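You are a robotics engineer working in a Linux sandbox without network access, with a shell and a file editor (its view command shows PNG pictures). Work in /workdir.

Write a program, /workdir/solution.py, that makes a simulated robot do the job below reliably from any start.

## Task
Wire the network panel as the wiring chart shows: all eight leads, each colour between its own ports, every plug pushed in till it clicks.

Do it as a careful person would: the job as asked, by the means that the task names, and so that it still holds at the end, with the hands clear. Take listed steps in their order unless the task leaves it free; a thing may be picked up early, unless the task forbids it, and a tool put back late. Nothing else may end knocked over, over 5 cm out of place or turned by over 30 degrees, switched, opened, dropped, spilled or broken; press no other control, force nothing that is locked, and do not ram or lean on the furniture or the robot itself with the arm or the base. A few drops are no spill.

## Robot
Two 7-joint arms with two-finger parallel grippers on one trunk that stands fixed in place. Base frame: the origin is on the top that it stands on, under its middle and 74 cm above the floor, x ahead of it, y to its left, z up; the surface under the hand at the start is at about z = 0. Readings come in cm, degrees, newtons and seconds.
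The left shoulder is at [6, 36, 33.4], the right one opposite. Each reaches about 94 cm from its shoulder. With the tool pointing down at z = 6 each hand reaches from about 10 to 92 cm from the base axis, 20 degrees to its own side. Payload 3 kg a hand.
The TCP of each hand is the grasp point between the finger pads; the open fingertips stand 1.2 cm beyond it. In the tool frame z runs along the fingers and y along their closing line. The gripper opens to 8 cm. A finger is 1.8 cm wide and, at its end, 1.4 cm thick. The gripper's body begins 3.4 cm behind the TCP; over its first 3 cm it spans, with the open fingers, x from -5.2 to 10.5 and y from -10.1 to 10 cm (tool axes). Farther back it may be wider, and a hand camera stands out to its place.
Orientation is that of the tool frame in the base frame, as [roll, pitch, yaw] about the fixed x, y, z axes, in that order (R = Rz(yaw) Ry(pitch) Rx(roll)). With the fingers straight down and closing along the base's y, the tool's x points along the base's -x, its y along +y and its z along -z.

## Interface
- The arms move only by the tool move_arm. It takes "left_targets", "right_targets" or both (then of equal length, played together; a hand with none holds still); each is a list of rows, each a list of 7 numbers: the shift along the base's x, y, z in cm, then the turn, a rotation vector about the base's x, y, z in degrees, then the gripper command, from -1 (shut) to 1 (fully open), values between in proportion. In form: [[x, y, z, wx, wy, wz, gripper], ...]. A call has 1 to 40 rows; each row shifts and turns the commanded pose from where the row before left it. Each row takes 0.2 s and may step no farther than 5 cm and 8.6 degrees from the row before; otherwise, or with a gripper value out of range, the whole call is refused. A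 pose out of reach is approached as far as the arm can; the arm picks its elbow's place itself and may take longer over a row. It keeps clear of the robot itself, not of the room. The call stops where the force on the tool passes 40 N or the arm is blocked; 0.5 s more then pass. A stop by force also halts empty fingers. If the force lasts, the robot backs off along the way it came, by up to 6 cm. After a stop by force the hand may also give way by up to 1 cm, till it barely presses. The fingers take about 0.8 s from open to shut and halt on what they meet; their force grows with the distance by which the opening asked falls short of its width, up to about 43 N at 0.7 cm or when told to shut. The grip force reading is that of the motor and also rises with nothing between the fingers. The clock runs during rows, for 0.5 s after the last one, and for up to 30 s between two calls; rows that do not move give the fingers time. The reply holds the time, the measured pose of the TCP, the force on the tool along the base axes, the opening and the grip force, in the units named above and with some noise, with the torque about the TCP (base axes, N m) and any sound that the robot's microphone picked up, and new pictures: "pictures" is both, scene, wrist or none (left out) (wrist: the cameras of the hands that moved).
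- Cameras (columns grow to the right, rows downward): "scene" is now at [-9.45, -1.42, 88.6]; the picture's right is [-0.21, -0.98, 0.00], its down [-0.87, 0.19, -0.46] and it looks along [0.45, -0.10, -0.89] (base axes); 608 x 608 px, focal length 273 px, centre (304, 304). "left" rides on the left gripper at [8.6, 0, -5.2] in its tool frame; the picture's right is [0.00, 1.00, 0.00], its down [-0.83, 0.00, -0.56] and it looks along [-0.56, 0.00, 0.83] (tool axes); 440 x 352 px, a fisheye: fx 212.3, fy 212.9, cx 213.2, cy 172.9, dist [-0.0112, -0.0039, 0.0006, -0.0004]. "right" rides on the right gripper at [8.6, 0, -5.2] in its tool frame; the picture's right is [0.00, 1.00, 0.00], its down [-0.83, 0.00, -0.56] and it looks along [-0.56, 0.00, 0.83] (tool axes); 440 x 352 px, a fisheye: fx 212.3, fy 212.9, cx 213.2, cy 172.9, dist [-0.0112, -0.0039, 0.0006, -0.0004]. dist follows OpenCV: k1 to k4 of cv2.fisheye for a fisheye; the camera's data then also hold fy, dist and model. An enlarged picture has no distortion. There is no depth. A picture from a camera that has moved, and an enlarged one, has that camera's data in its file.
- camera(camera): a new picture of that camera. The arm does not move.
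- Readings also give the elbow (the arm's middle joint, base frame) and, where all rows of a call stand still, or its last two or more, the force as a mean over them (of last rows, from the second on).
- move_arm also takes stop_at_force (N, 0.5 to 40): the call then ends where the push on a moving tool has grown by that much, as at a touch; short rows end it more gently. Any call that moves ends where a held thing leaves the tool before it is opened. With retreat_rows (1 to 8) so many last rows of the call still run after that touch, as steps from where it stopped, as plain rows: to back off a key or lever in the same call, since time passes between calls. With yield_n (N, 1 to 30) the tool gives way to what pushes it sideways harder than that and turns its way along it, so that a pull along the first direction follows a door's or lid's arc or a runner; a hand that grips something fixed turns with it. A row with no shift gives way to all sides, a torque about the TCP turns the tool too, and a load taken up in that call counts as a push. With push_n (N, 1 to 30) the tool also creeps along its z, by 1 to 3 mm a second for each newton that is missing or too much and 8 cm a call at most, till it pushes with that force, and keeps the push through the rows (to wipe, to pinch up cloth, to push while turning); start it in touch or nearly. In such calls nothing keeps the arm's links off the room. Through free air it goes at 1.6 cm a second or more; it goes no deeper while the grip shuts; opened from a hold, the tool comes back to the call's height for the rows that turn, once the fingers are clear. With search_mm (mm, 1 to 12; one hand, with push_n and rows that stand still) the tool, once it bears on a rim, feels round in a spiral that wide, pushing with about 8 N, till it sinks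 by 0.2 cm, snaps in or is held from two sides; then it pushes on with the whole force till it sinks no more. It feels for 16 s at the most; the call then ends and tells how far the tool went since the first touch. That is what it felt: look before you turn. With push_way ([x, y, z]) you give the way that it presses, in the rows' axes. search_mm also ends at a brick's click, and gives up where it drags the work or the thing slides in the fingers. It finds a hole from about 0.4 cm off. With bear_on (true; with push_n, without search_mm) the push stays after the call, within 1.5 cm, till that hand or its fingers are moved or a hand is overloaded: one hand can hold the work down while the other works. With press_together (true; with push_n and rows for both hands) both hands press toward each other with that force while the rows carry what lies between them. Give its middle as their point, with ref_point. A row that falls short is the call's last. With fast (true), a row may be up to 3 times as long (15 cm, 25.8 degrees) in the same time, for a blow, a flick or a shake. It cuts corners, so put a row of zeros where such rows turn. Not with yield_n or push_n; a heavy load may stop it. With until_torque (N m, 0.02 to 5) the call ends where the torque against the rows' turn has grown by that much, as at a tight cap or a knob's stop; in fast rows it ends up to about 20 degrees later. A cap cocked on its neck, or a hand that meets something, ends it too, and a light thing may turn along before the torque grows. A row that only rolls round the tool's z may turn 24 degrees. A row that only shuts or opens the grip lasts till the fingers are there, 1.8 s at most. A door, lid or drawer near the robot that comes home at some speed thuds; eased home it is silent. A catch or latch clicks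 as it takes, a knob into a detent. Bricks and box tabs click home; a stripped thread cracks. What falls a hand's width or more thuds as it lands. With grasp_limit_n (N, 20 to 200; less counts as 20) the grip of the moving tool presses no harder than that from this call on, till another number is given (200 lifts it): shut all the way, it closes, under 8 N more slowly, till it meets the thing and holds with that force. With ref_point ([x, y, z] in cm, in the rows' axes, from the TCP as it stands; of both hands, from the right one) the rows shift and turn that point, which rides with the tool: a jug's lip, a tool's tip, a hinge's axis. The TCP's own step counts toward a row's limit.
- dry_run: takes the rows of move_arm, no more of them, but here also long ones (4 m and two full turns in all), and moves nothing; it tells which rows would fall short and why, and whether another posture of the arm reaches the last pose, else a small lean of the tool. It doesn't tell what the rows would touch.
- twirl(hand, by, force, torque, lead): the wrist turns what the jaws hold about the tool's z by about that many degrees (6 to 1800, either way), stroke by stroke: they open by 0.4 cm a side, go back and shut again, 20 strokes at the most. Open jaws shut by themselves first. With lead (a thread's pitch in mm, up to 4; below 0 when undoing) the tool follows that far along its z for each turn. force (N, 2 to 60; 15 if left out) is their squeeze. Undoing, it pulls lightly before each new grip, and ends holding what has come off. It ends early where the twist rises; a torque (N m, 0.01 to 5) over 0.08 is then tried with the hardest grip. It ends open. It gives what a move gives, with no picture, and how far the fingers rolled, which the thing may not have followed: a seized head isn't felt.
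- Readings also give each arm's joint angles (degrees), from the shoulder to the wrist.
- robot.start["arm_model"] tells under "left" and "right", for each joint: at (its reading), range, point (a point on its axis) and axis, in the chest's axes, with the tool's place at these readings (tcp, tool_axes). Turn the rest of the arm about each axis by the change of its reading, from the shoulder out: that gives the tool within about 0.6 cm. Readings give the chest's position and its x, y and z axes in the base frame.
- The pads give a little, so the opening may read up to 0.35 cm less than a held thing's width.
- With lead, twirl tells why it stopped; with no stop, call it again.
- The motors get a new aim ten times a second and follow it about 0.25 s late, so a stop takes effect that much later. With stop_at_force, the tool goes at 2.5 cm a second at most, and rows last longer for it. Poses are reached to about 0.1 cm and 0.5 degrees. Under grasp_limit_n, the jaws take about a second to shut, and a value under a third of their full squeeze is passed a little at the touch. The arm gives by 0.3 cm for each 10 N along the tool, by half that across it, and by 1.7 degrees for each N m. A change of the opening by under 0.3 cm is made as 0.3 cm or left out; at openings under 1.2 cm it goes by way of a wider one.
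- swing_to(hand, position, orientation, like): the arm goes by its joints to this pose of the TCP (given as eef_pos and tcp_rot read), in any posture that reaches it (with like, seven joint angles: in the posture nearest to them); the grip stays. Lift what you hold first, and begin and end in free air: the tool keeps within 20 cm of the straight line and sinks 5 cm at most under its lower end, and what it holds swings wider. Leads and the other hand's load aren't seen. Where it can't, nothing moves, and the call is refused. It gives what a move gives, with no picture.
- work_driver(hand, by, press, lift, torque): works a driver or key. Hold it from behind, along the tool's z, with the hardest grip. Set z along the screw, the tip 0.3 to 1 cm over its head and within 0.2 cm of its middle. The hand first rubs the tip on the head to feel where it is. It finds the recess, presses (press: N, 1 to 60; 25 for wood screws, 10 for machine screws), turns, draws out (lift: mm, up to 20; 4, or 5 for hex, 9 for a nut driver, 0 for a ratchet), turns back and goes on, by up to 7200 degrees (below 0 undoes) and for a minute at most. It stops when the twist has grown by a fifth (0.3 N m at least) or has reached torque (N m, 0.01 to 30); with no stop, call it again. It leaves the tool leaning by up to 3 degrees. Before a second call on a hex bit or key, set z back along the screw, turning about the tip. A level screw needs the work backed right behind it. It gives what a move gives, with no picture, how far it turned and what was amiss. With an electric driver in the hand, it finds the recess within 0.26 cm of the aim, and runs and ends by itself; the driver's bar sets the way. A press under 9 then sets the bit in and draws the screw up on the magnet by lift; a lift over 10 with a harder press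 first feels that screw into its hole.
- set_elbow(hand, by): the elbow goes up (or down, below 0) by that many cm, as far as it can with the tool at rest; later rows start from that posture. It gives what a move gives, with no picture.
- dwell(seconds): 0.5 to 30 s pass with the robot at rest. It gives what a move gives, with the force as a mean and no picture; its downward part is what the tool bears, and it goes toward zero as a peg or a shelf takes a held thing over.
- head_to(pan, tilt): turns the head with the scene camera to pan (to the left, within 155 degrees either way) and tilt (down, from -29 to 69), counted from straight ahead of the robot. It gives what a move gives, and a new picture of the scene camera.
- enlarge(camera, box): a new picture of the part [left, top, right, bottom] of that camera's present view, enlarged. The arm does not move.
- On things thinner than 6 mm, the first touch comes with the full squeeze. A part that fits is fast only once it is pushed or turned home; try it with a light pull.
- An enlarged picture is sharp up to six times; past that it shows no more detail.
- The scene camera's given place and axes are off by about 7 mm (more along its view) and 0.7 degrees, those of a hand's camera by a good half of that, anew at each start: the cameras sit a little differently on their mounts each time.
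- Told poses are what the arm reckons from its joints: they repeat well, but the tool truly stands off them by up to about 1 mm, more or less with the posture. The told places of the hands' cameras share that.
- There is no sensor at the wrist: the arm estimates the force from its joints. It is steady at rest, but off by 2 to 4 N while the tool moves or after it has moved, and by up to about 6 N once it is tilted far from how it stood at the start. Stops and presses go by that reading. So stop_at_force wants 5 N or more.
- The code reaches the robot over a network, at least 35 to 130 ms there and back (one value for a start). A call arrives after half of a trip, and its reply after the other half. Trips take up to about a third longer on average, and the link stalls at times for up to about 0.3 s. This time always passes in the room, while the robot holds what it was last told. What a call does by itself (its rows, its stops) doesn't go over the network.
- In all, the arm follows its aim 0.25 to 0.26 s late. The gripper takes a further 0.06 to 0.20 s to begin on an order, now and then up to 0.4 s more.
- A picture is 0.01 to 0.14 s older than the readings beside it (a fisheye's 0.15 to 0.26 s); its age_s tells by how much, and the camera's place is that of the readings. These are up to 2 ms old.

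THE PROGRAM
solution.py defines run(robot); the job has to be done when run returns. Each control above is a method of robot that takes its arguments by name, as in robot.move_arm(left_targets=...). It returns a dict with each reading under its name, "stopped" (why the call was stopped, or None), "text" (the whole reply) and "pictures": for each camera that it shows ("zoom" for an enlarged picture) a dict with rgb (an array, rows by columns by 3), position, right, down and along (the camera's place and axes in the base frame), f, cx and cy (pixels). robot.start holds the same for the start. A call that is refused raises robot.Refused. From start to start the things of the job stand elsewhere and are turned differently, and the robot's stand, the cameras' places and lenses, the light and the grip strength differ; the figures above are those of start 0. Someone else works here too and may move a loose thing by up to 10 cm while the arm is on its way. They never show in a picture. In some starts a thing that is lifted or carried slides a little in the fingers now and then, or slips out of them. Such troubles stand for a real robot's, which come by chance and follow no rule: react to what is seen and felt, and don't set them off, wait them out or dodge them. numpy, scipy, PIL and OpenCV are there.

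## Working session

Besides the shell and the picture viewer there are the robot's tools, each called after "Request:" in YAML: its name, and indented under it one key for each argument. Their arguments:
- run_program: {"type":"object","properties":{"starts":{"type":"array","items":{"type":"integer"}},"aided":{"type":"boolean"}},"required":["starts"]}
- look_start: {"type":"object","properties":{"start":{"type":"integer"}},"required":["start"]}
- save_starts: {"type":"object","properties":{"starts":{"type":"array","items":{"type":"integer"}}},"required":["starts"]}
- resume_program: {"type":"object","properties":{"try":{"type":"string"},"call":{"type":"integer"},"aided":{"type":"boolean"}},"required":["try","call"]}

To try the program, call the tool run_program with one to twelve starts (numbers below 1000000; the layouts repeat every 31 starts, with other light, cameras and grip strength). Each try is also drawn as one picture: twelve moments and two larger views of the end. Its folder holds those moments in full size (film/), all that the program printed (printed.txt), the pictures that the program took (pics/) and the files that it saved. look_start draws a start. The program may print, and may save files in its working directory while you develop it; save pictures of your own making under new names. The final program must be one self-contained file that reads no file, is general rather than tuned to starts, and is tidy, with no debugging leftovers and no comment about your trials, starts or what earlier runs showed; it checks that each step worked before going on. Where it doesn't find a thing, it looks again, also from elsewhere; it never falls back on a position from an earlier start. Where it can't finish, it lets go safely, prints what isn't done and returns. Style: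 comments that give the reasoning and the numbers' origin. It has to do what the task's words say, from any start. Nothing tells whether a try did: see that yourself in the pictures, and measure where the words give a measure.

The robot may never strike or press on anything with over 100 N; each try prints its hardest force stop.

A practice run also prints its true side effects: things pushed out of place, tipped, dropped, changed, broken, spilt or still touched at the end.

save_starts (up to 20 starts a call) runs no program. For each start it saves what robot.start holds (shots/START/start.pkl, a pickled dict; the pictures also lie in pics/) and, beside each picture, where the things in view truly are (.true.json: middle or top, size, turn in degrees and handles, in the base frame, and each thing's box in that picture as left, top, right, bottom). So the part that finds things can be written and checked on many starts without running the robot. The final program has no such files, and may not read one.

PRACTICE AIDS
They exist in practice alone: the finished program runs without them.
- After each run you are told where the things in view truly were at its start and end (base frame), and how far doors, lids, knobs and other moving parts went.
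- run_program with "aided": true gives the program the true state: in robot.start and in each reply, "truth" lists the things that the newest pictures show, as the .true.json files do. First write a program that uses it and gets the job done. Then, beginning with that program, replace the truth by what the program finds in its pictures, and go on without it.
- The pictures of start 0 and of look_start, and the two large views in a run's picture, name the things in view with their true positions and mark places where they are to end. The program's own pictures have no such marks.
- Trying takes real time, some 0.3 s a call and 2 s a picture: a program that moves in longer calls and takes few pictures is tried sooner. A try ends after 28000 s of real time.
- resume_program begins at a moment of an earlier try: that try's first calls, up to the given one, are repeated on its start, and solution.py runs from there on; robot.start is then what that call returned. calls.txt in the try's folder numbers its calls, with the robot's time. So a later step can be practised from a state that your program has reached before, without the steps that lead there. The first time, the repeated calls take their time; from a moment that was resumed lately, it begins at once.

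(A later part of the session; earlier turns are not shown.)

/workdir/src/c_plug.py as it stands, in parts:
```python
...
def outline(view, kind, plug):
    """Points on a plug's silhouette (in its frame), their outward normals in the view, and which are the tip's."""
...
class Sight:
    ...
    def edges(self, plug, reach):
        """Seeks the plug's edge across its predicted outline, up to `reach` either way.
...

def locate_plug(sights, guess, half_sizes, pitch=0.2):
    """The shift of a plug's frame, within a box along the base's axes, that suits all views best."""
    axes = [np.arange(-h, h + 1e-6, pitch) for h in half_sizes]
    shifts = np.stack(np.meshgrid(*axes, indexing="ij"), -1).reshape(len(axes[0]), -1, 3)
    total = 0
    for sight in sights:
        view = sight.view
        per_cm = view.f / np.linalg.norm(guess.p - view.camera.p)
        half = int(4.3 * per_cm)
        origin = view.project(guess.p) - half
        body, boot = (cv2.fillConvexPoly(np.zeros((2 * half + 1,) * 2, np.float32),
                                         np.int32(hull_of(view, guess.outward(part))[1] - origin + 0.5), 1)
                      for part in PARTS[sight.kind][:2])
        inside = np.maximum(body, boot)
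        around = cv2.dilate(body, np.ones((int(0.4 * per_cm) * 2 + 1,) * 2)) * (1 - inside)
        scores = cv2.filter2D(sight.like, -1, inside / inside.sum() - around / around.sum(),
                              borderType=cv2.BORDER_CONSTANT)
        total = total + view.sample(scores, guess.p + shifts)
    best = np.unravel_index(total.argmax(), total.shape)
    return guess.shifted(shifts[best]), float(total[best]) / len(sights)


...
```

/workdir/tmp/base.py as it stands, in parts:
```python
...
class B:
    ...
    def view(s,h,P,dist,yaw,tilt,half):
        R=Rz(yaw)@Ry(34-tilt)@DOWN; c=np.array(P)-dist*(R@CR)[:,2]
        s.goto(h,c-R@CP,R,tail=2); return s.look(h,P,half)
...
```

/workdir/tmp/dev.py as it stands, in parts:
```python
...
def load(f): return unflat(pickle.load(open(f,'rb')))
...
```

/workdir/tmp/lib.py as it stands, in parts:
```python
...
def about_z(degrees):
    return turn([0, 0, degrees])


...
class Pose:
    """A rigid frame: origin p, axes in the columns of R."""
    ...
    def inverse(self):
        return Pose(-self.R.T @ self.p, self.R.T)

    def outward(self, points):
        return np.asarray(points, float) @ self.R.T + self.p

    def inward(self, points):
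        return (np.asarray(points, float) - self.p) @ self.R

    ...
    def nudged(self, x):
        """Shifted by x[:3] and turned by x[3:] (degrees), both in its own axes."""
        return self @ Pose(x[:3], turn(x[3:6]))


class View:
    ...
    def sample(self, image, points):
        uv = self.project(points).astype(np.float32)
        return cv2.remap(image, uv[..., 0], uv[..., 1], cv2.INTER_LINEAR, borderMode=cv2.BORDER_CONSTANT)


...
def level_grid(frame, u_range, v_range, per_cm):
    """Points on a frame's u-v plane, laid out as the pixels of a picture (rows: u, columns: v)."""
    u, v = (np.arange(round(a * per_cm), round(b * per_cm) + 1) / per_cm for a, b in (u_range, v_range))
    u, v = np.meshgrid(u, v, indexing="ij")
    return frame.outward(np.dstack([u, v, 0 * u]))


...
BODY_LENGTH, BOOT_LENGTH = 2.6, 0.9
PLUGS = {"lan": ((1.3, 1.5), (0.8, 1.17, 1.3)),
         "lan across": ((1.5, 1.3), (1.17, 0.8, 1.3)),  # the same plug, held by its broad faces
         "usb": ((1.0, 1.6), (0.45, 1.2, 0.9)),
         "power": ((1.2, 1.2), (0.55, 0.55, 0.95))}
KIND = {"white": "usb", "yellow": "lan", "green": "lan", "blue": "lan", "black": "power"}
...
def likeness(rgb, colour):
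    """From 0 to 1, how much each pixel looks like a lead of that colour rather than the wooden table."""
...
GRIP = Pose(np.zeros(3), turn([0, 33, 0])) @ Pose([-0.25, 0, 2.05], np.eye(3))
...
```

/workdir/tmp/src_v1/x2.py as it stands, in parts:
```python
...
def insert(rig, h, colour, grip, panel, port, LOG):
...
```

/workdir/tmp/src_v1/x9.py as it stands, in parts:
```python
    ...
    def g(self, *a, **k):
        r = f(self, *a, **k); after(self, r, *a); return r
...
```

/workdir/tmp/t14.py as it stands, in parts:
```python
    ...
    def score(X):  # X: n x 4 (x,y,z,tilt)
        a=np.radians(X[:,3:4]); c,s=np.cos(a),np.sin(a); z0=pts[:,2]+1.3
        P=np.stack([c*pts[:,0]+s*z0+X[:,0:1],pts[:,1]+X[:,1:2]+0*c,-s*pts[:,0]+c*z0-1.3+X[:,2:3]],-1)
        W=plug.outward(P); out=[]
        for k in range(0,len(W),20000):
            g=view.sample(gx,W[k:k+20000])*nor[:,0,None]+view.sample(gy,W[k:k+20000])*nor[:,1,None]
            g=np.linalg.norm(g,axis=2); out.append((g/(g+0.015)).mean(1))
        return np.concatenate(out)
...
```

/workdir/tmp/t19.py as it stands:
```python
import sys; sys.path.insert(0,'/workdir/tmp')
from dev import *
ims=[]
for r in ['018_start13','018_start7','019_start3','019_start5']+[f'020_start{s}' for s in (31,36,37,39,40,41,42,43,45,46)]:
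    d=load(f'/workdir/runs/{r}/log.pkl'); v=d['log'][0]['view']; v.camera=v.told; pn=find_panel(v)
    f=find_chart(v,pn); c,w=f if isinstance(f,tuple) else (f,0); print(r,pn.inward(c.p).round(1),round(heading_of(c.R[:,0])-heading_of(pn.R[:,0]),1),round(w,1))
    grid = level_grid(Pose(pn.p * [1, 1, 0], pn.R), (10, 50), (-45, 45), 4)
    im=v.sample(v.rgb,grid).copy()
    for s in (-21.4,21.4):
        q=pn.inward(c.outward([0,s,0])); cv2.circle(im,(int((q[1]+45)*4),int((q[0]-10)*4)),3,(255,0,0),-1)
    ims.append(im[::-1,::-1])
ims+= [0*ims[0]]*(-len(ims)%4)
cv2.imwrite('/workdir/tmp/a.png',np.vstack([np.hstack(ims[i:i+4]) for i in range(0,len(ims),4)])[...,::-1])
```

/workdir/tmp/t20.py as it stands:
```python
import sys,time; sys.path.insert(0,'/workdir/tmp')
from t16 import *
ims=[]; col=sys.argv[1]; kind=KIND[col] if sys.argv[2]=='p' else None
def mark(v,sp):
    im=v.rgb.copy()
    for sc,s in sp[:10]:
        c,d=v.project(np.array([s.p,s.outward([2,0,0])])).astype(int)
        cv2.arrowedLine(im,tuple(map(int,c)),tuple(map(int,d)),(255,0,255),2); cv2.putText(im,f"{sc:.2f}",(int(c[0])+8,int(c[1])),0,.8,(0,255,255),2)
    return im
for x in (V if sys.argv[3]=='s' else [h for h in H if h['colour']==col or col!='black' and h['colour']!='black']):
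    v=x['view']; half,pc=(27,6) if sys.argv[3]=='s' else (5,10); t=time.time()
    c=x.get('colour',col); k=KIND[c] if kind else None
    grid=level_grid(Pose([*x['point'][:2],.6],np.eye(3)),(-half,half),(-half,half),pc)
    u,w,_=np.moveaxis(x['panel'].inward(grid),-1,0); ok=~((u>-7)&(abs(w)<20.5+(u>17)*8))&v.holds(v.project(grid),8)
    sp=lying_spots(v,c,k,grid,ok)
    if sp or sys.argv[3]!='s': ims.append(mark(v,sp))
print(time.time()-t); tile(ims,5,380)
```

View /workdir/tmp/a.png

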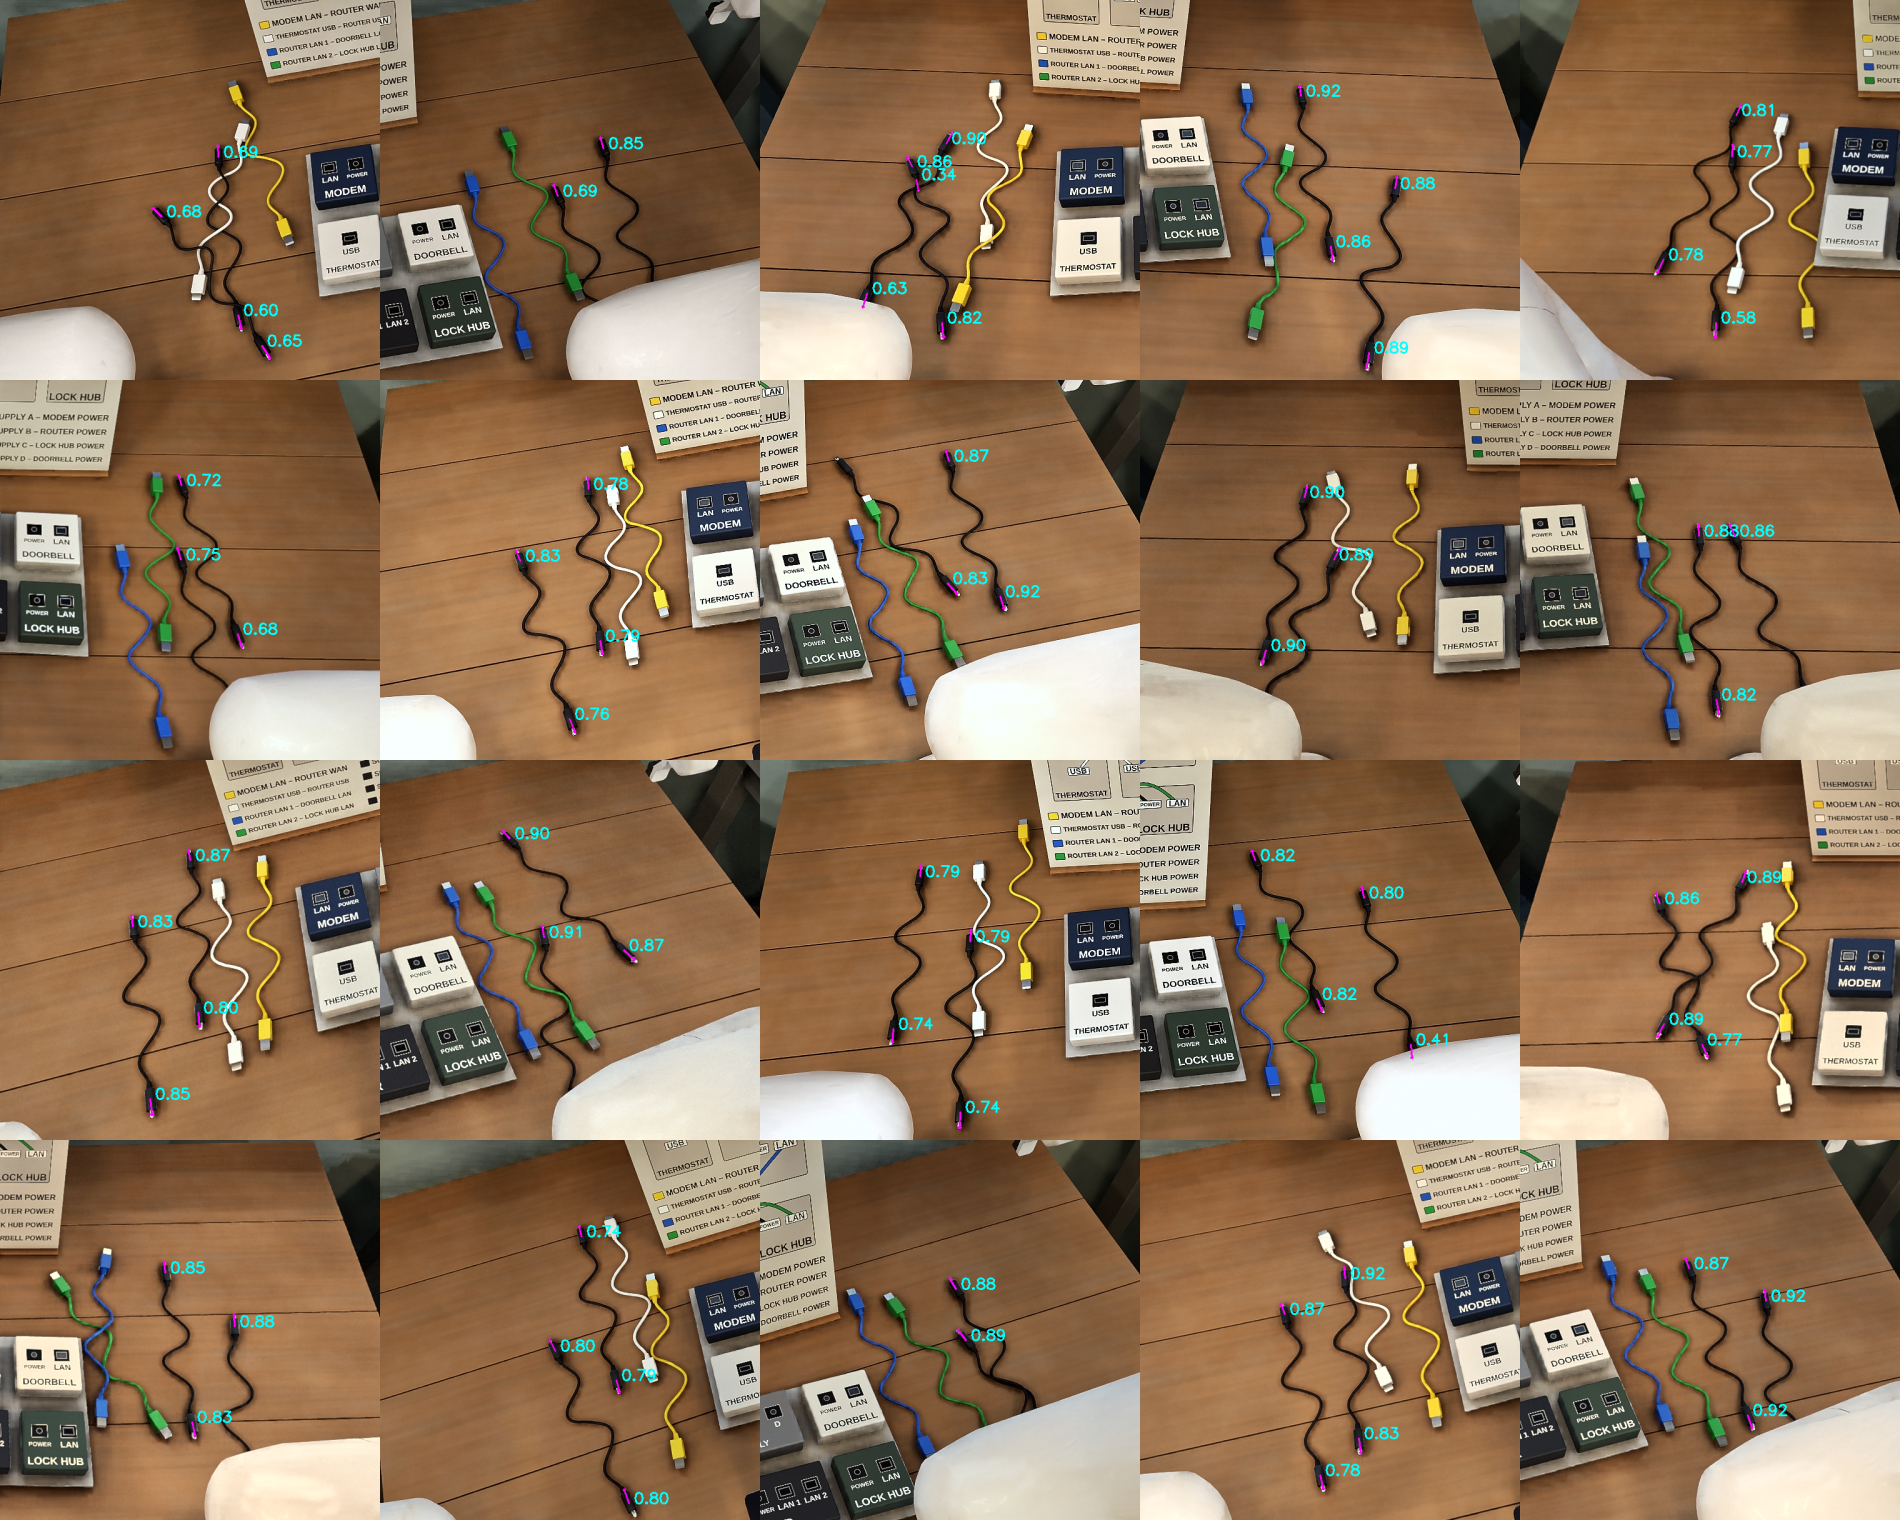

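```bash
cd /workdir && cat > src/d_table.py <<'E'


# ---------------------------------------------------------------- seeing what lies on the table

CORD = 0.45  # a cord's thickness
CHART_HALF_WIDTH, CHART_SLOPE = 21.4, 60


class Probe:
    """Takes means of a level picture over boxes, each given in cm from every one of the chosen pixels."""

    def __init__(self, image, chosen, per_cm):
        self.image, self.pixels, self.per_cm = image, np.argwhere(chosen)[:30000], per_cm

    def mean(self, heading, along, across):
        counts = [int(np.clip(abs(b - a) / 0.2, 2, 16)) for a, b in (along, across)]
        u, v = np.meshgrid(*(a + (b - a) * (np.arange(n) + 0.5) / n for (a, b), n in zip((along, across), counts)))
        offsets = np.column_stack([u.ravel(), v.ravel()]) @ about_z(heading)[:2, :2].T * self.per_cm
        rows, columns = (np.float32(self.pixels[:, k, None]) + np.float32(offsets[:, k]) for k in (0, 1))
        return cv2.remap(self.image, columns, rows, cv2.INTER_LINEAR, borderMode=cv2.BORDER_REPLICATE).mean(1)

    def sides(self, heading, along, inner, outer):
        """The means over a box to the left and its twin to the right."""
        return np.array([self.mean(heading, along, (side * inner, side * outer)) for side in (1, -1)])


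def find_chart(view, panel):
    """The frame of the chart's foot, by the lower edge and corners of the pale sheet behind the panel; or None."""
    per_cm, half = 4, CHART_HALF_WIDTH
    grid = level_grid(Pose(panel.p * [1, 1, 0], panel.R), (16.5, 45), (-45, 45), per_cm)
    pale = np.log(view.sample(view.rgb, grid)[..., 2].astype(np.float32) + 20)  # paper has over twice the wood's blue
    probe = Probe(pale, np.roll(pale, -2, 0) - np.roll(pale, 2, 0) > 0.2, per_cm)
    best_score, best = 0.4, None
    for yaw in range(-15, 16) if len(probe.pixels) else ():
        edge = probe.sides(yaw, (0, 0.6), 0, half) - probe.sides(yaw, (-0.6, 0), 0, half)
        corners = probe.sides(yaw, (0, 2), half - 1, half) - probe.sides(yaw, (0, 2), half, half + 1)
        scores = (edge + 0.6 * corners).mean(0)
        if scores.max() > best_score:
            best_score, best = scores.max(), Pose(grid[tuple(probe.pixels[scores.argmax()])], panel.R @ about_z(yaw))
    # A wooden lip hides the foot, which lies 1 cm before the edge that shows.
    return best and best.nudged([-1.0, 0, 0, 0, 0, 0])


def lying_scores(probe, kind, heading):
    """About 1 on a plug lying with its tip toward `heading`; with no kind, on a stretch of cord that runs that way."""
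    if kind is None:  # the fingers need the room on both sides
        halves = [probe.mean(heading, part, (-0.15, 0.15)) for part in ((-1.2, 0), (0, 1.2))]
        return np.min(halves, axis=0) - probe.sides(heading, (-1.2, 1.2), 0.5, 2.2).sum(0)
    half, front = PLUGS[kind][0][1] / 2, BODY_LENGTH / 2
    # A cord, however it lies, leaves one of the body's four quarters empty. Boot and cord tell the rear from the tip.
    body = np.min([probe.sides(heading, part, 0.15, half - 0.05) for part in ((-front, 0), (0, front))], axis=(0, 1))
    beside = probe.sides(heading, (-front - 1.2, front), half + 0.2, half + 0.7).mean(0)
    rear = probe.mean(heading, (-3.2, -front), (-CORD / 2, CORD / 2)) - probe.mean(heading, (front + 0.8, 3.6), (-0.4, 0.4))
    return 0.8 * (body - 1.3 * beside) + 0.2 * rear


def lying_spots(view, colour, kind, grid, allowed):
    """Where on a level grid a plug (or, with no kind, a cord) of that colour lies, best first.

    Each spot is (score, pose), with the pose's x along the plug toward its tip. What lies
    right beside a plug, where the fingers are to come down, lowers its score."""
    per_cm = round(1 / np.linalg.norm(grid[1, 0] - grid[0, 0]))
    like = view.sample(likeness(view.rgb, colour), grid)
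    narrow, wide = (cv2.blur(like, (round(cm * per_cm),) * 2) for cm in (0.9 if kind else 0.3, 5))
    probe = Probe(like, allowed & (narrow > 0.65) & (wide < 0.55), per_cm)
    if len(probe.pixels) == 0:
        return []
    leads = np.max([likeness(view.rgb, other) for other in KIND], axis=0)
    clutter = Probe(view.sample(leads, grid), allowed & (narrow > 0.65) & (wide < 0.55), per_cm)
    headings = np.arange(-180, 180, 6) if kind else np.arange(-90, 90, 6)
    scores = np.array([lying_scores(probe, kind, heading) for heading in headings])
    best, points, spots = scores.max(0), grid[tuple(probe.pixels.T)], []
    while len(spots) < 24 and best.max() > 0.3:
        i = best.argmax()
        heading = headings[scores[:, i].argmax()]
        crowded = clutter.sides(heading, (-1.3, 1.3), 1.0, 2.4)[:, i].sum()
        spots.append((float(best[i]), float(crowded), Pose(points[i], about_z(heading))))
        best[np.linalg.norm(points - points[i], axis=1) < 2.4] = 0
    return spots
E
sed -i 's/for sc,s in sp\[:10\]:/for sc,cr,s in sp[:10]:/; s/f"{sc:.2f}"/f"{sc:.2f}"[1:]+f"\/{cr:.2f}"/' tmp/t20.py
time python tmp/t19.py | awk '{printf "%s; ", $0}'; python tmp/t20.py black p h; cp tmp/a.png tmp/b.png;  python tmp/t20.py white p s
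```

```text
018_start13 [22.3 -2.9 -3.4] -5.0 0; 018_start7 [21.8 -2.1 -3.4] -9.0 0; 019_start3 [22.5 -3.2 -3.4] 0.0 0; 019_start5 [24.8  3.4 -3.4] -7.0 0; 020_start31 [31.   3.7 -3.4] 2.0 0; 020_start36 [25.   3.2 -3.4] -9.0 0; 020_start37 [24.  -3.8 -3.4] 3.0 0; 020_start39 [24.   1.9 -3.4] 3.0 0; 020_start40 [25.3 -5.2 -3.4] -4.0 0; 020_start41 [26.5  7.  -3.4] 1.0 0; 020_start42 [23.3  0.6 -3.4] -4.0 0; 020_start43 [30.3  3.7 -3.4] 1.0 0; 020_start45 [24.5  0.2 -3.4] 4.0 0; 020_start46 [24.5 -1.5 -3.4] -1.0 0; 0.004468679428100586
0.08245491981506348
real	0m7.675s
user	0m8.817s
sys	0m0.670s
```

View /workdir/tmp/b.png

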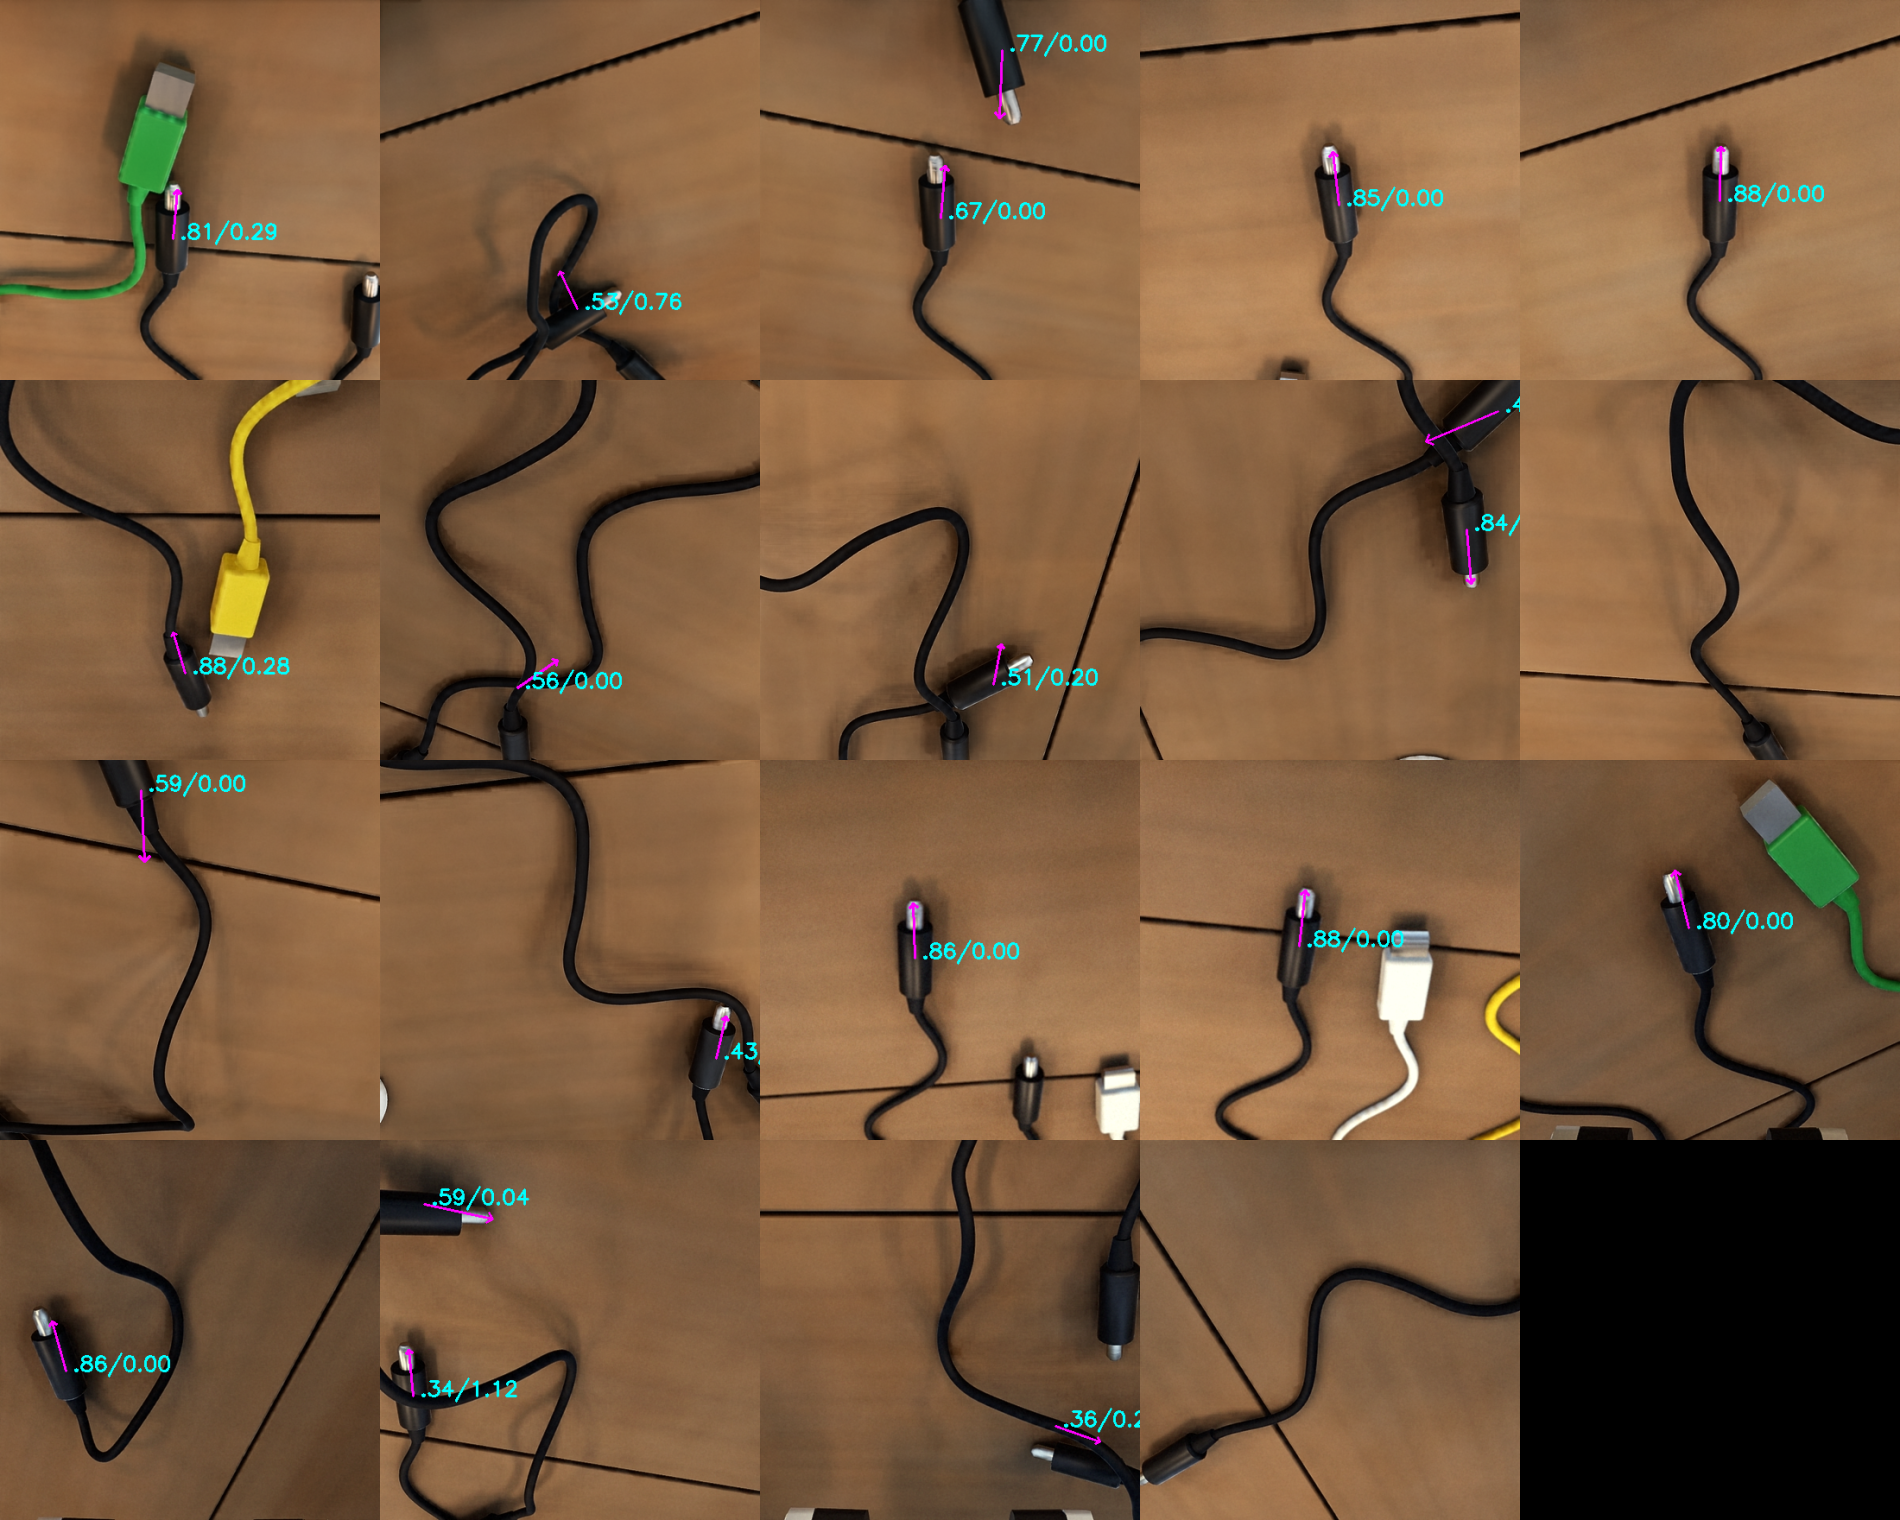

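View /workdir/tmp/a.png

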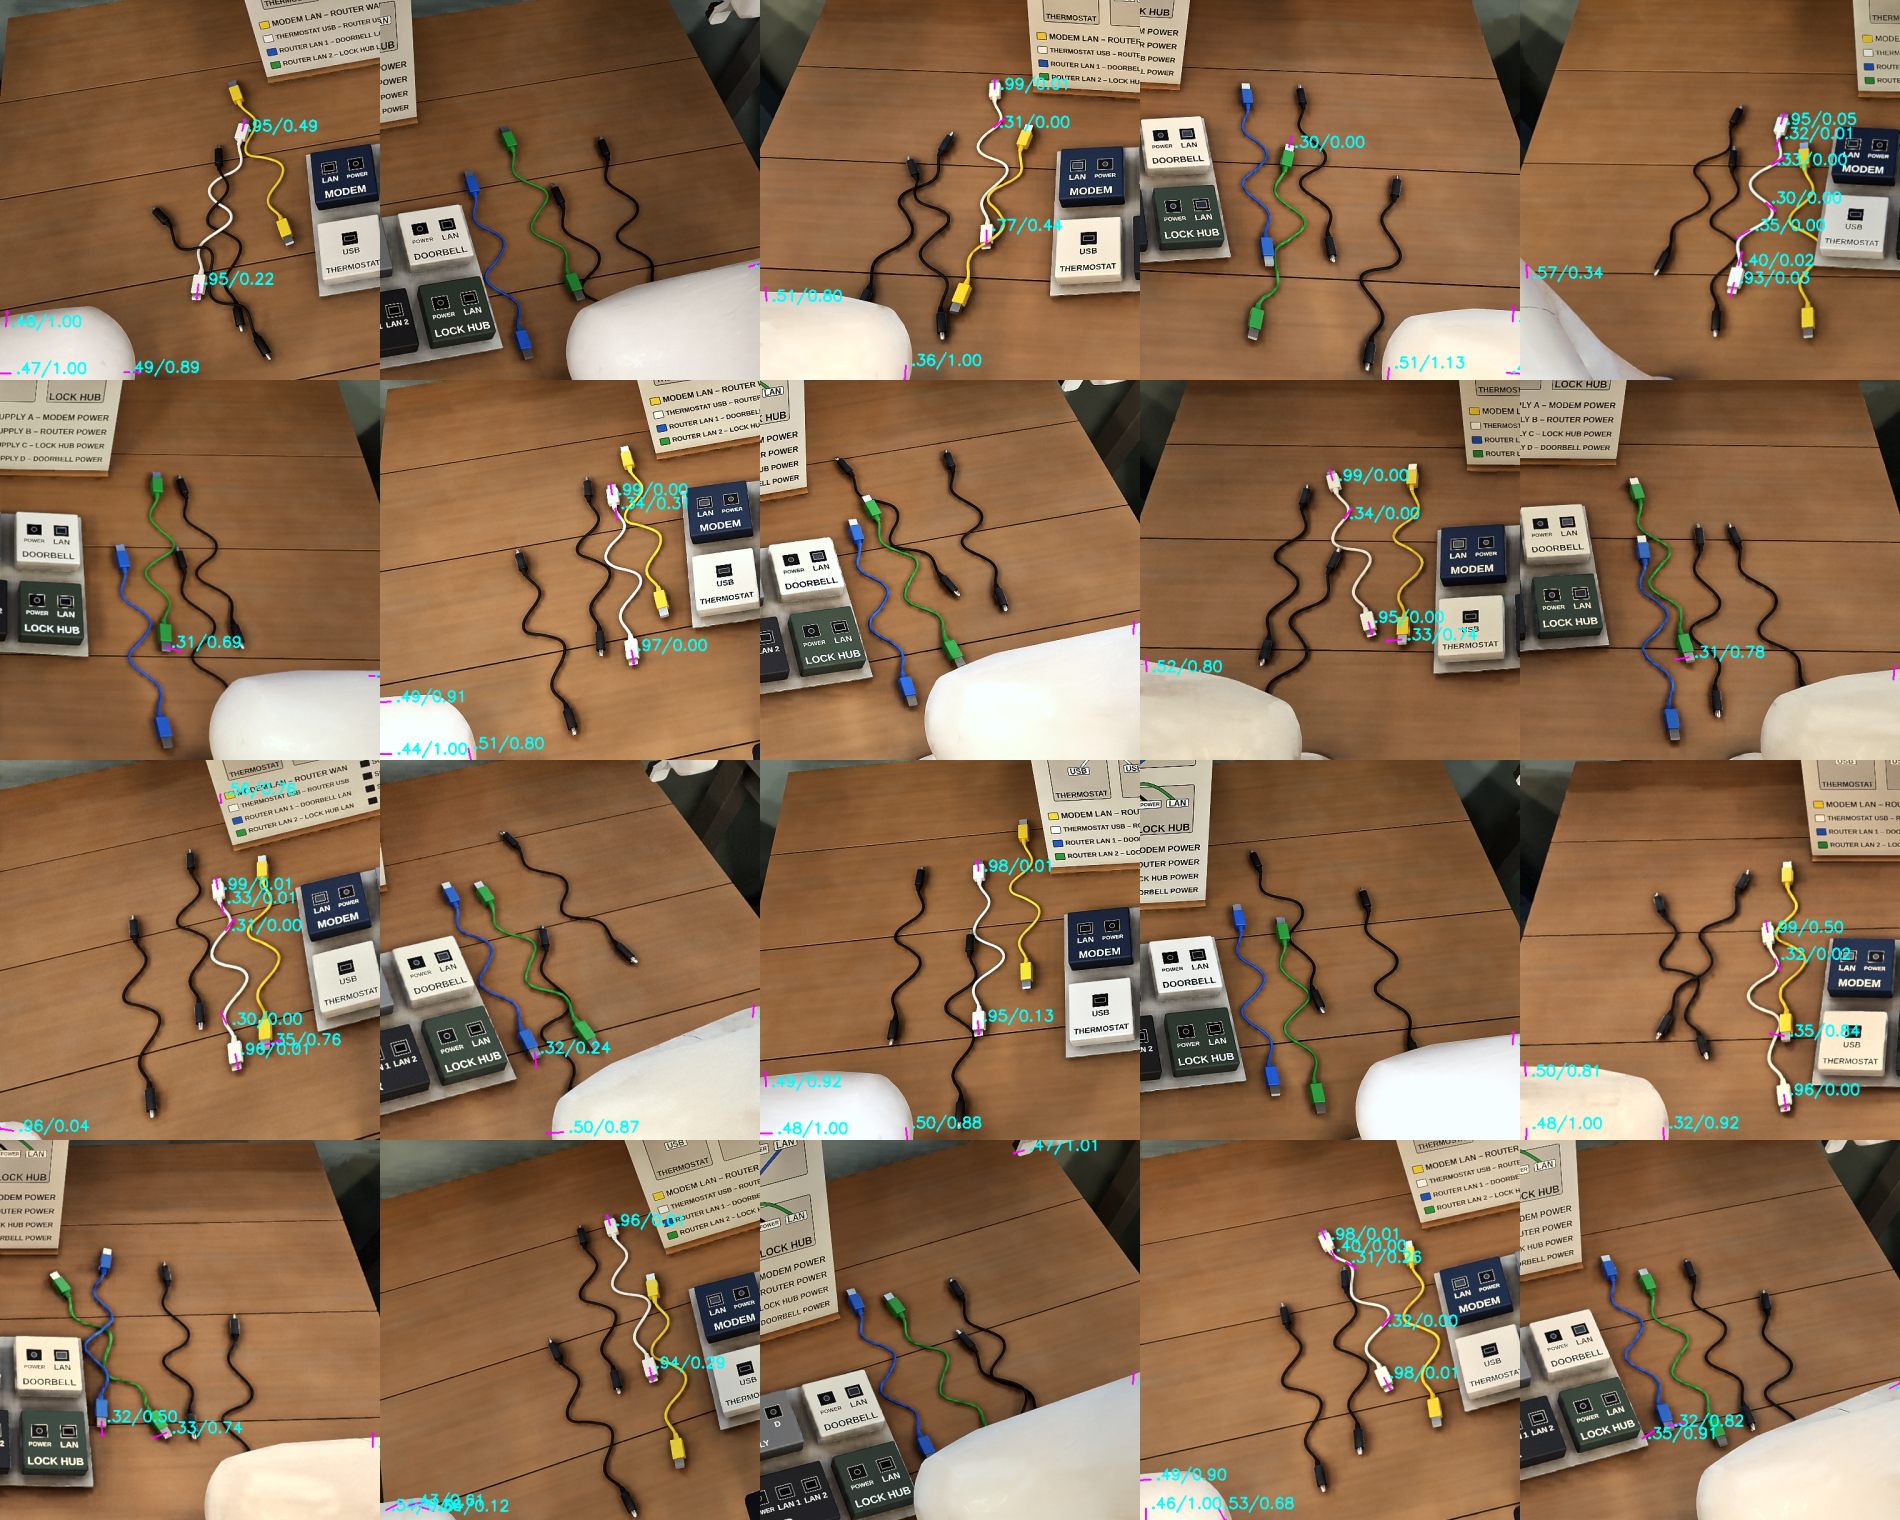

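```bash
cd /workdir && python - <<'E'
p='/workdir/src/c_plug.py'; s=open(p).read()
s=s.replace('''def locate_plug(''','''def fit_held(view, kind, guess):
    """A plug's frame in the fingers, where colour is no help, and how well its outline then lies on edges.

    The pads leave it free only to slide and tilt in their own plane. The camera looks along
    that plane, so one of the shifts shows only in the plug's size and the tilt hardly at all."""
    tone = np.sqrt(cv2.GaussianBlur(view.rgb.astype(np.float32), (0, 0), 0.9) / 255)
    slope_x, slope_y = (cv2.Sobel(tone, cv2.CV_32F, *order) / 8 for order in ((1, 0), (0, 1)))
    points, normals, _ = outline(view, kind, guess)
    points = points * (0.98 if kind == "power" else 0.99)  # the rounded edges mirror what lies behind them

    def best_of(middle, half_sizes, pitches):
        axes = [m + np.arange(-h, h + 1e-6, pitch) for m, h, pitch in zip(middle, half_sizes, pitches)]
        shifts = np.stack(np.meshgrid(*axes), -1).reshape(-1, 3)
        placed = guess.outward(points + shifts[:, None])
        across = np.linalg.norm(view.sample(slope_x, placed) * normals[:, :1] + view.sample(slope_y, placed) * normals[:, 1:], axis=2)
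        scores = (across / (across + 0.015)).mean(1)  # a faint edge counts almost as much as a strong one
        return shifts[scores.argmax()], float(scores.max())
    shift, _ = best_of((-0.2, 0, 0), (0.9, 0.15, 1.2), (0.1, 0.03, 0.04))
    shift, quality = best_of(shift, (0.12, 0.02, 0.04), (0.02, 0.01, 0.01))
    return guess.nudged([*shift, 0, 0, 0]), quality


def locate_plug(''')
open(p,'w').write(s)
E
cat > tmp/t21.py <<'E'
import sys; sys.path.insert(0,'/workdir/tmp')
from dev import *
import pickle,time
D=pickle.load(open('/workdir/tmp/inhand.pkl','rb')); E=[]
for d in D:
    t=time.time(); p,q=fit_held(d['view'],d['kind'],d['tool']@GRIP); g=(d['tool'].inverse()@p).inward([0,0,0])
    print(d['run'][:11].ljust(11),str(d['n']).rjust(3),d['hand'][0],d['kind'][:7].ljust(7),f"true {d['x']+d['off'][0]:.2f}{'s' if d['search'] else ' '}{'' if d['snap'] else 'X'} new {g[0]:.2f} y {g[1]:+.2f}/{d['off'][1]:+.2f} h {g[2]:.2f}/{d['z']:.2f} q {q:.2f}")
    if d['snap'] and q>.72: E.append((d['x']+d['off'][0]-g[0],d['kind']=='power'))
E=np.array(E); print([(E[E[:,1]==k,0].mean().round(2),E[E[:,1]==k,0].std().round(2)) for k in (0,1)],time.time()-t)
E
python tmp/t21.py
```

```text
018_start13  65 l usb     true 0.79s new 0.71 y -0.01/-0.03 h -2.39/-2.34 q 0.77
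018_start13  73 r usb     true 0.42  new 0.45 y -0.01/+0.07 h -2.42/-2.38 q 0.83
018_start7   73 l usb     true 0.35  new 0.23 y -0.02/-0.04 h -2.46/-2.46 q 0.78
018_start7   80 r usb     true 0.40s new 0.37 y -0.06/-0.02 h -2.39/-2.31 q 0.80
018_start7  132 r lan     true 0.26  new 0.29 y -0.05/-0.07 h -2.21/-2.23 q 0.84
018_start7  139 l lan     true 0.26s new 0.35 y -0.04/-0.08 h -2.24/-2.24 q 0.85
018_start7  189 r lan     true 0.42  new 0.29 y -0.02/-0.04 h -2.15/-2.21 q 0.85
018_start7  195 l lan     true 0.35  new 0.29 y -0.01/-0.07 h -2.40/-2.43 q 0.84
019_start3   61 l lan     true -0.12s new -0.09 y -0.14/-0.14 h -2.12/-2.15 q 0.89
019_start3   68 r lan     true 0.35s new 0.27 y -0.17/-0.21 h -2.36/-2.37 q 0.82
019_start3  109 r power   true 0.41  new 0.43 y -0.06/-0.08 h -2.47/-2.48 q 0.77
019_start5   64 l lan     true 0.52  new 0.53 y -0.00/-0.01 h -2.22/-2.22 q 0.84
019_start5   71 r lan     true 0.83s new 0.79 y +0.04/+0.03 h -2.32/-2.29 q 0.79
019_start5  115 r power   true 0.44  new 0.53 y +0.10/+0.05 h -2.38/-2.05 q 0.75
019_start5  122 l power   true 0.78s new 0.63 y +0.03/+0.06 h -2.14/-2.11 q 0.77
019_start5  166 r power   true 0.26  new 0.27 y +0.09/+0.03 h -2.04/-2.04 q 0.80
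019_start5  174 l power   true 0.24  new 0.35 y -0.00/+0.07 h -2.23/-2.22 q 0.81
019_start7   62 l lan     true 0.29  new 0.27 y -0.04/-0.08 h -2.33/-2.36 q 0.85
019_start7   69 r lan acr true 0.80s new 0.87 y -0.06/-0.07 h -2.45/-2.39 q 0.84
019_start7  112 r power   true 0.57sX new 0.91 y -0.07/+0.07 h -2.52/-2.42 q 0.81
019_start7  120 r power   true 0.44 X new 1.11 y -0.07/+0.01 h -1.64/-2.42 q 0.59
019_start7  127 r power   true 0.31 X new 1.05 y -0.04/-0.14 h -1.48/-2.42 q 0.59
019_start7  179 r power   true 0.18  new 0.17 y -0.06/-0.05 h -2.07/-2.10 q 0.78
019_start7  185 l power   true 0.23  new 0.23 y +0.00/+0.02 h -2.42/-2.44 q 0.79
019_start7  228 r power   true 0.46  new 0.47 y -0.12/-0.02 h -2.29/-2.29 q 0.81
019_start7  235 l power   true 0.41  new 0.43 y +0.02/+0.04 h -2.12/-2.15 q 0.74
[(np.float64(0.02), np.float64(0.07)), (np.float64(-0.01), np.float64(0.07))] 0.15929961204528809
```

```bash
cd /workdir && grep -n -B3 -A3 "STOP" runs/019_start{5,7}/printed.txt | cut -c1-260 | head -70; grep -n "short" runs/019_start3/printed.txt | cut -c1-200 | head -8
```

```text
runs/019_start5/printed.txt-64-[313s c187] no reach {'left': [28.0, 44.0, 2.0]}
runs/019_start5/printed.txt-65-[313s c188] no reach {'right': [28.0, 44.0, 2.0]}
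runs/019_start5/printed.txt-66-[313s c189] no reach {'left': [25.0, 34.0, 2.0]}
runs/019_start5/printed.txt:67:[324s c194] STOP stopped in row 2 (right hand): the force on the tool changed by as much as was asked; the commanded pose now l
runs/019_start5/printed.txt-68-[324s c194]   text: right joints allow a turn about the tool's z of: [50.0, -40.0] | stopped in row 2 (right hand): the force on the tool changed by as much as was asked; the commanded pose now lies on the row's line, as far alon
runs/019_start5/printed.txt-69-[324s c194] short right [23.5 33.7  1.5] [-0.1  0.   1. ] [-0. -0.  0.] [54.1, 59.2, 28.5, 80.3, -33.1, 48.9, -81.4]
runs/019_start5/printed.txt-70-black lead: the fingers came down on something
--
runs/019_start5/printed.txt-81-[333s c208] no reach {'right': [31.0, 42.0, 1.0]}
runs/019_start5/printed.txt-82-[333s c209] no reach {'left': [35.0, 41.0, 1.0]}
runs/019_start5/printed.txt-83-[333s c210] no reach {'right': [35.0, 41.0, 1.0]}
runs/019_start5/printed.txt:84:[345s c215] STOP stopped in row 4 (left hand): the force on the tool changed by as much as was asked; the commanded pose now li
runs/019_start5/printed.txt-85-[345s c215]   text: left joints allow a turn about the tool's z of: [180.0, -150.0] | stopped in row 4 (left hand): the force on the tool changed by as much as was asked; the commanded pose now lies on the row's line, as far alon
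runs/019_start5/printed.txt-86-[345s c215] short left [35.9 42.8  1.1] [ 0.  -0.   0.4] [-0. -0.  0.] [-109.7, -41.3, 121.3, 158.5, 94.6, 34.6, -34.0]
runs/019_start5/printed.txt-87-[346s c216]  gripped left None [35.9 42.8  1.5] moved [1.2 1.7 0.4] 0.24 [0.99, 0.96, 0.95]
runs/019_start5/printed.txt-88-[350s c217] heard: thud, thud
runs/019_start5/printed.txt:89:[350s c217] STOP stopped in row 17 (left hand): the held thing left the tool; the commanded pose is now the measured one
runs/019_start5/printed.txt-90-[350s c217]   text: left joints allow a turn about the tool's z of: [240.0, -200.0] | heard: thud, thud | stopped in row 17 (left hand): the held thing left the tool; the commanded pose is now the measured one
runs/019_start5/printed.txt-91-[350s c217] short left [34.  41.4 30. ] [1.5 1.  4.4] [  0.  -0. 152.] [-52.5, -56.5, 33.8, 155.9, 28.2, 77.4, -47.4]
runs/019_start5/printed.txt-92-black lead: stopped in row 17 (left hand): the held thing left the tool; the commanded pose is now the measured one
--
runs/019_start5/printed.txt-105-[370s c244] no reach {'right': [27.0, 37.0, 1.0]}
runs/019_start5/printed.txt-106-[370s c245] no reach {'left': [27.0, 37.0, 1.0]}
runs/019_start5/printed.txt-107-[370s c246] no reach {'right': [27.0, 37.0, 1.0]}
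runs/019_start5/printed.txt:108:[382s c252] STOP stopped in row 1 (left hand): the force on the tool passed its limit at 40 N (the readings are from after the 
runs/019_start5/printed.txt-109-[382s c252]  gripped left None [33.7 53.4  1.2] moved [1.2 0.2 0.1] 0.0 [0.98, 0.96, 0.86]
runs/019_start5/printed.txt-110-black lead: the fingers closed to 0.0 cm
runs/019_start5/printed.txt:111:[383s c253] STOP stopped in row 1 (left hand): the force on the tool passed its limit at 40 N (the readings are from after the 
runs/019_start5/printed.txt-112-[389s c255] swing left
runs/019_start5/printed.txt-113-[389s c258] no reach {'left': [32.0, 39.0, 2.0]}
runs/019_start5/printed.txt-114-[389s c259] no reach {'right': [32.0, 39.0, 2.0]}
--
runs/019_start5/printed.txt-122-[389s c267] no reach {'right': [27.0, 37.0, 1.0]}
runs/019_start5/printed.txt-123-[389s c268] no reach {'left': [30.0, 53.0, 1.0]}
runs/019_start5/printed.txt-124-[389s c269] no reach {'right': [30.0, 53.0, 1.0]}
runs/019_start5/printed.txt:125:[400s c274] STOP stopped in row 4 (left hand): the force on the tool passed its limit at 40 N (the readings are from after the 
runs/019_start5/printed.txt-126-[400s c274]   text: left joints allow a turn about the tool's z of: [230.0, -220.0] | stops so far: 3, the hardest at 40 N | stopped in row 4 (left hand): the force on the tool passed its limit at 40 N (the readings are from aft
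runs/019_start5/printed.txt-127-[400s c274] short left [30.1 53.4  1.1] [0.  0.  0.1] [-0.  0. -0.] [-15.8, 19.9, -3.0, 160.0, 78.9, 1.1, -103.6]
runs/019_start5/printed.txt-128-[402s c275]  gripped left None [30.2 53.4  1.2] moved [0.3 0.3 0.1] 0.24 [0.92, 0.88, 0.86]
29:[200s c113] short right [ 46. -52.  32.] [-0.1 -0.1 -0.6] [0. 1. 0.] [-124.1, 54.6, 114.3, 137.3, -48.9, 79.2, -73.5]
43:[327s c188]   text: right hand out of reach, approached as far as the arm can: row 14 (row 14: joint 2, 7 at its end (1 is at the shoulder); short by 1.5 cm and 7.0 degrees) | left joints allow a t
44:[327s c188] short right [44.  10.4 37. ] [ -6.7 -45.2   5.1] [  -2.   22. -170.] [103.9, -98.8, -39.6, 137.1, -54.0, 129.1, -208.6]
45:[327s c188] short left [44.  32.9 30. ] [ 1.3 12.8  1.3] [ 5. -0.  1.] [13.4, -26.5, -25.9, 146.0, -13.3, 58.7, -92.5]
46:black lead: a hand fell short of its aim
```

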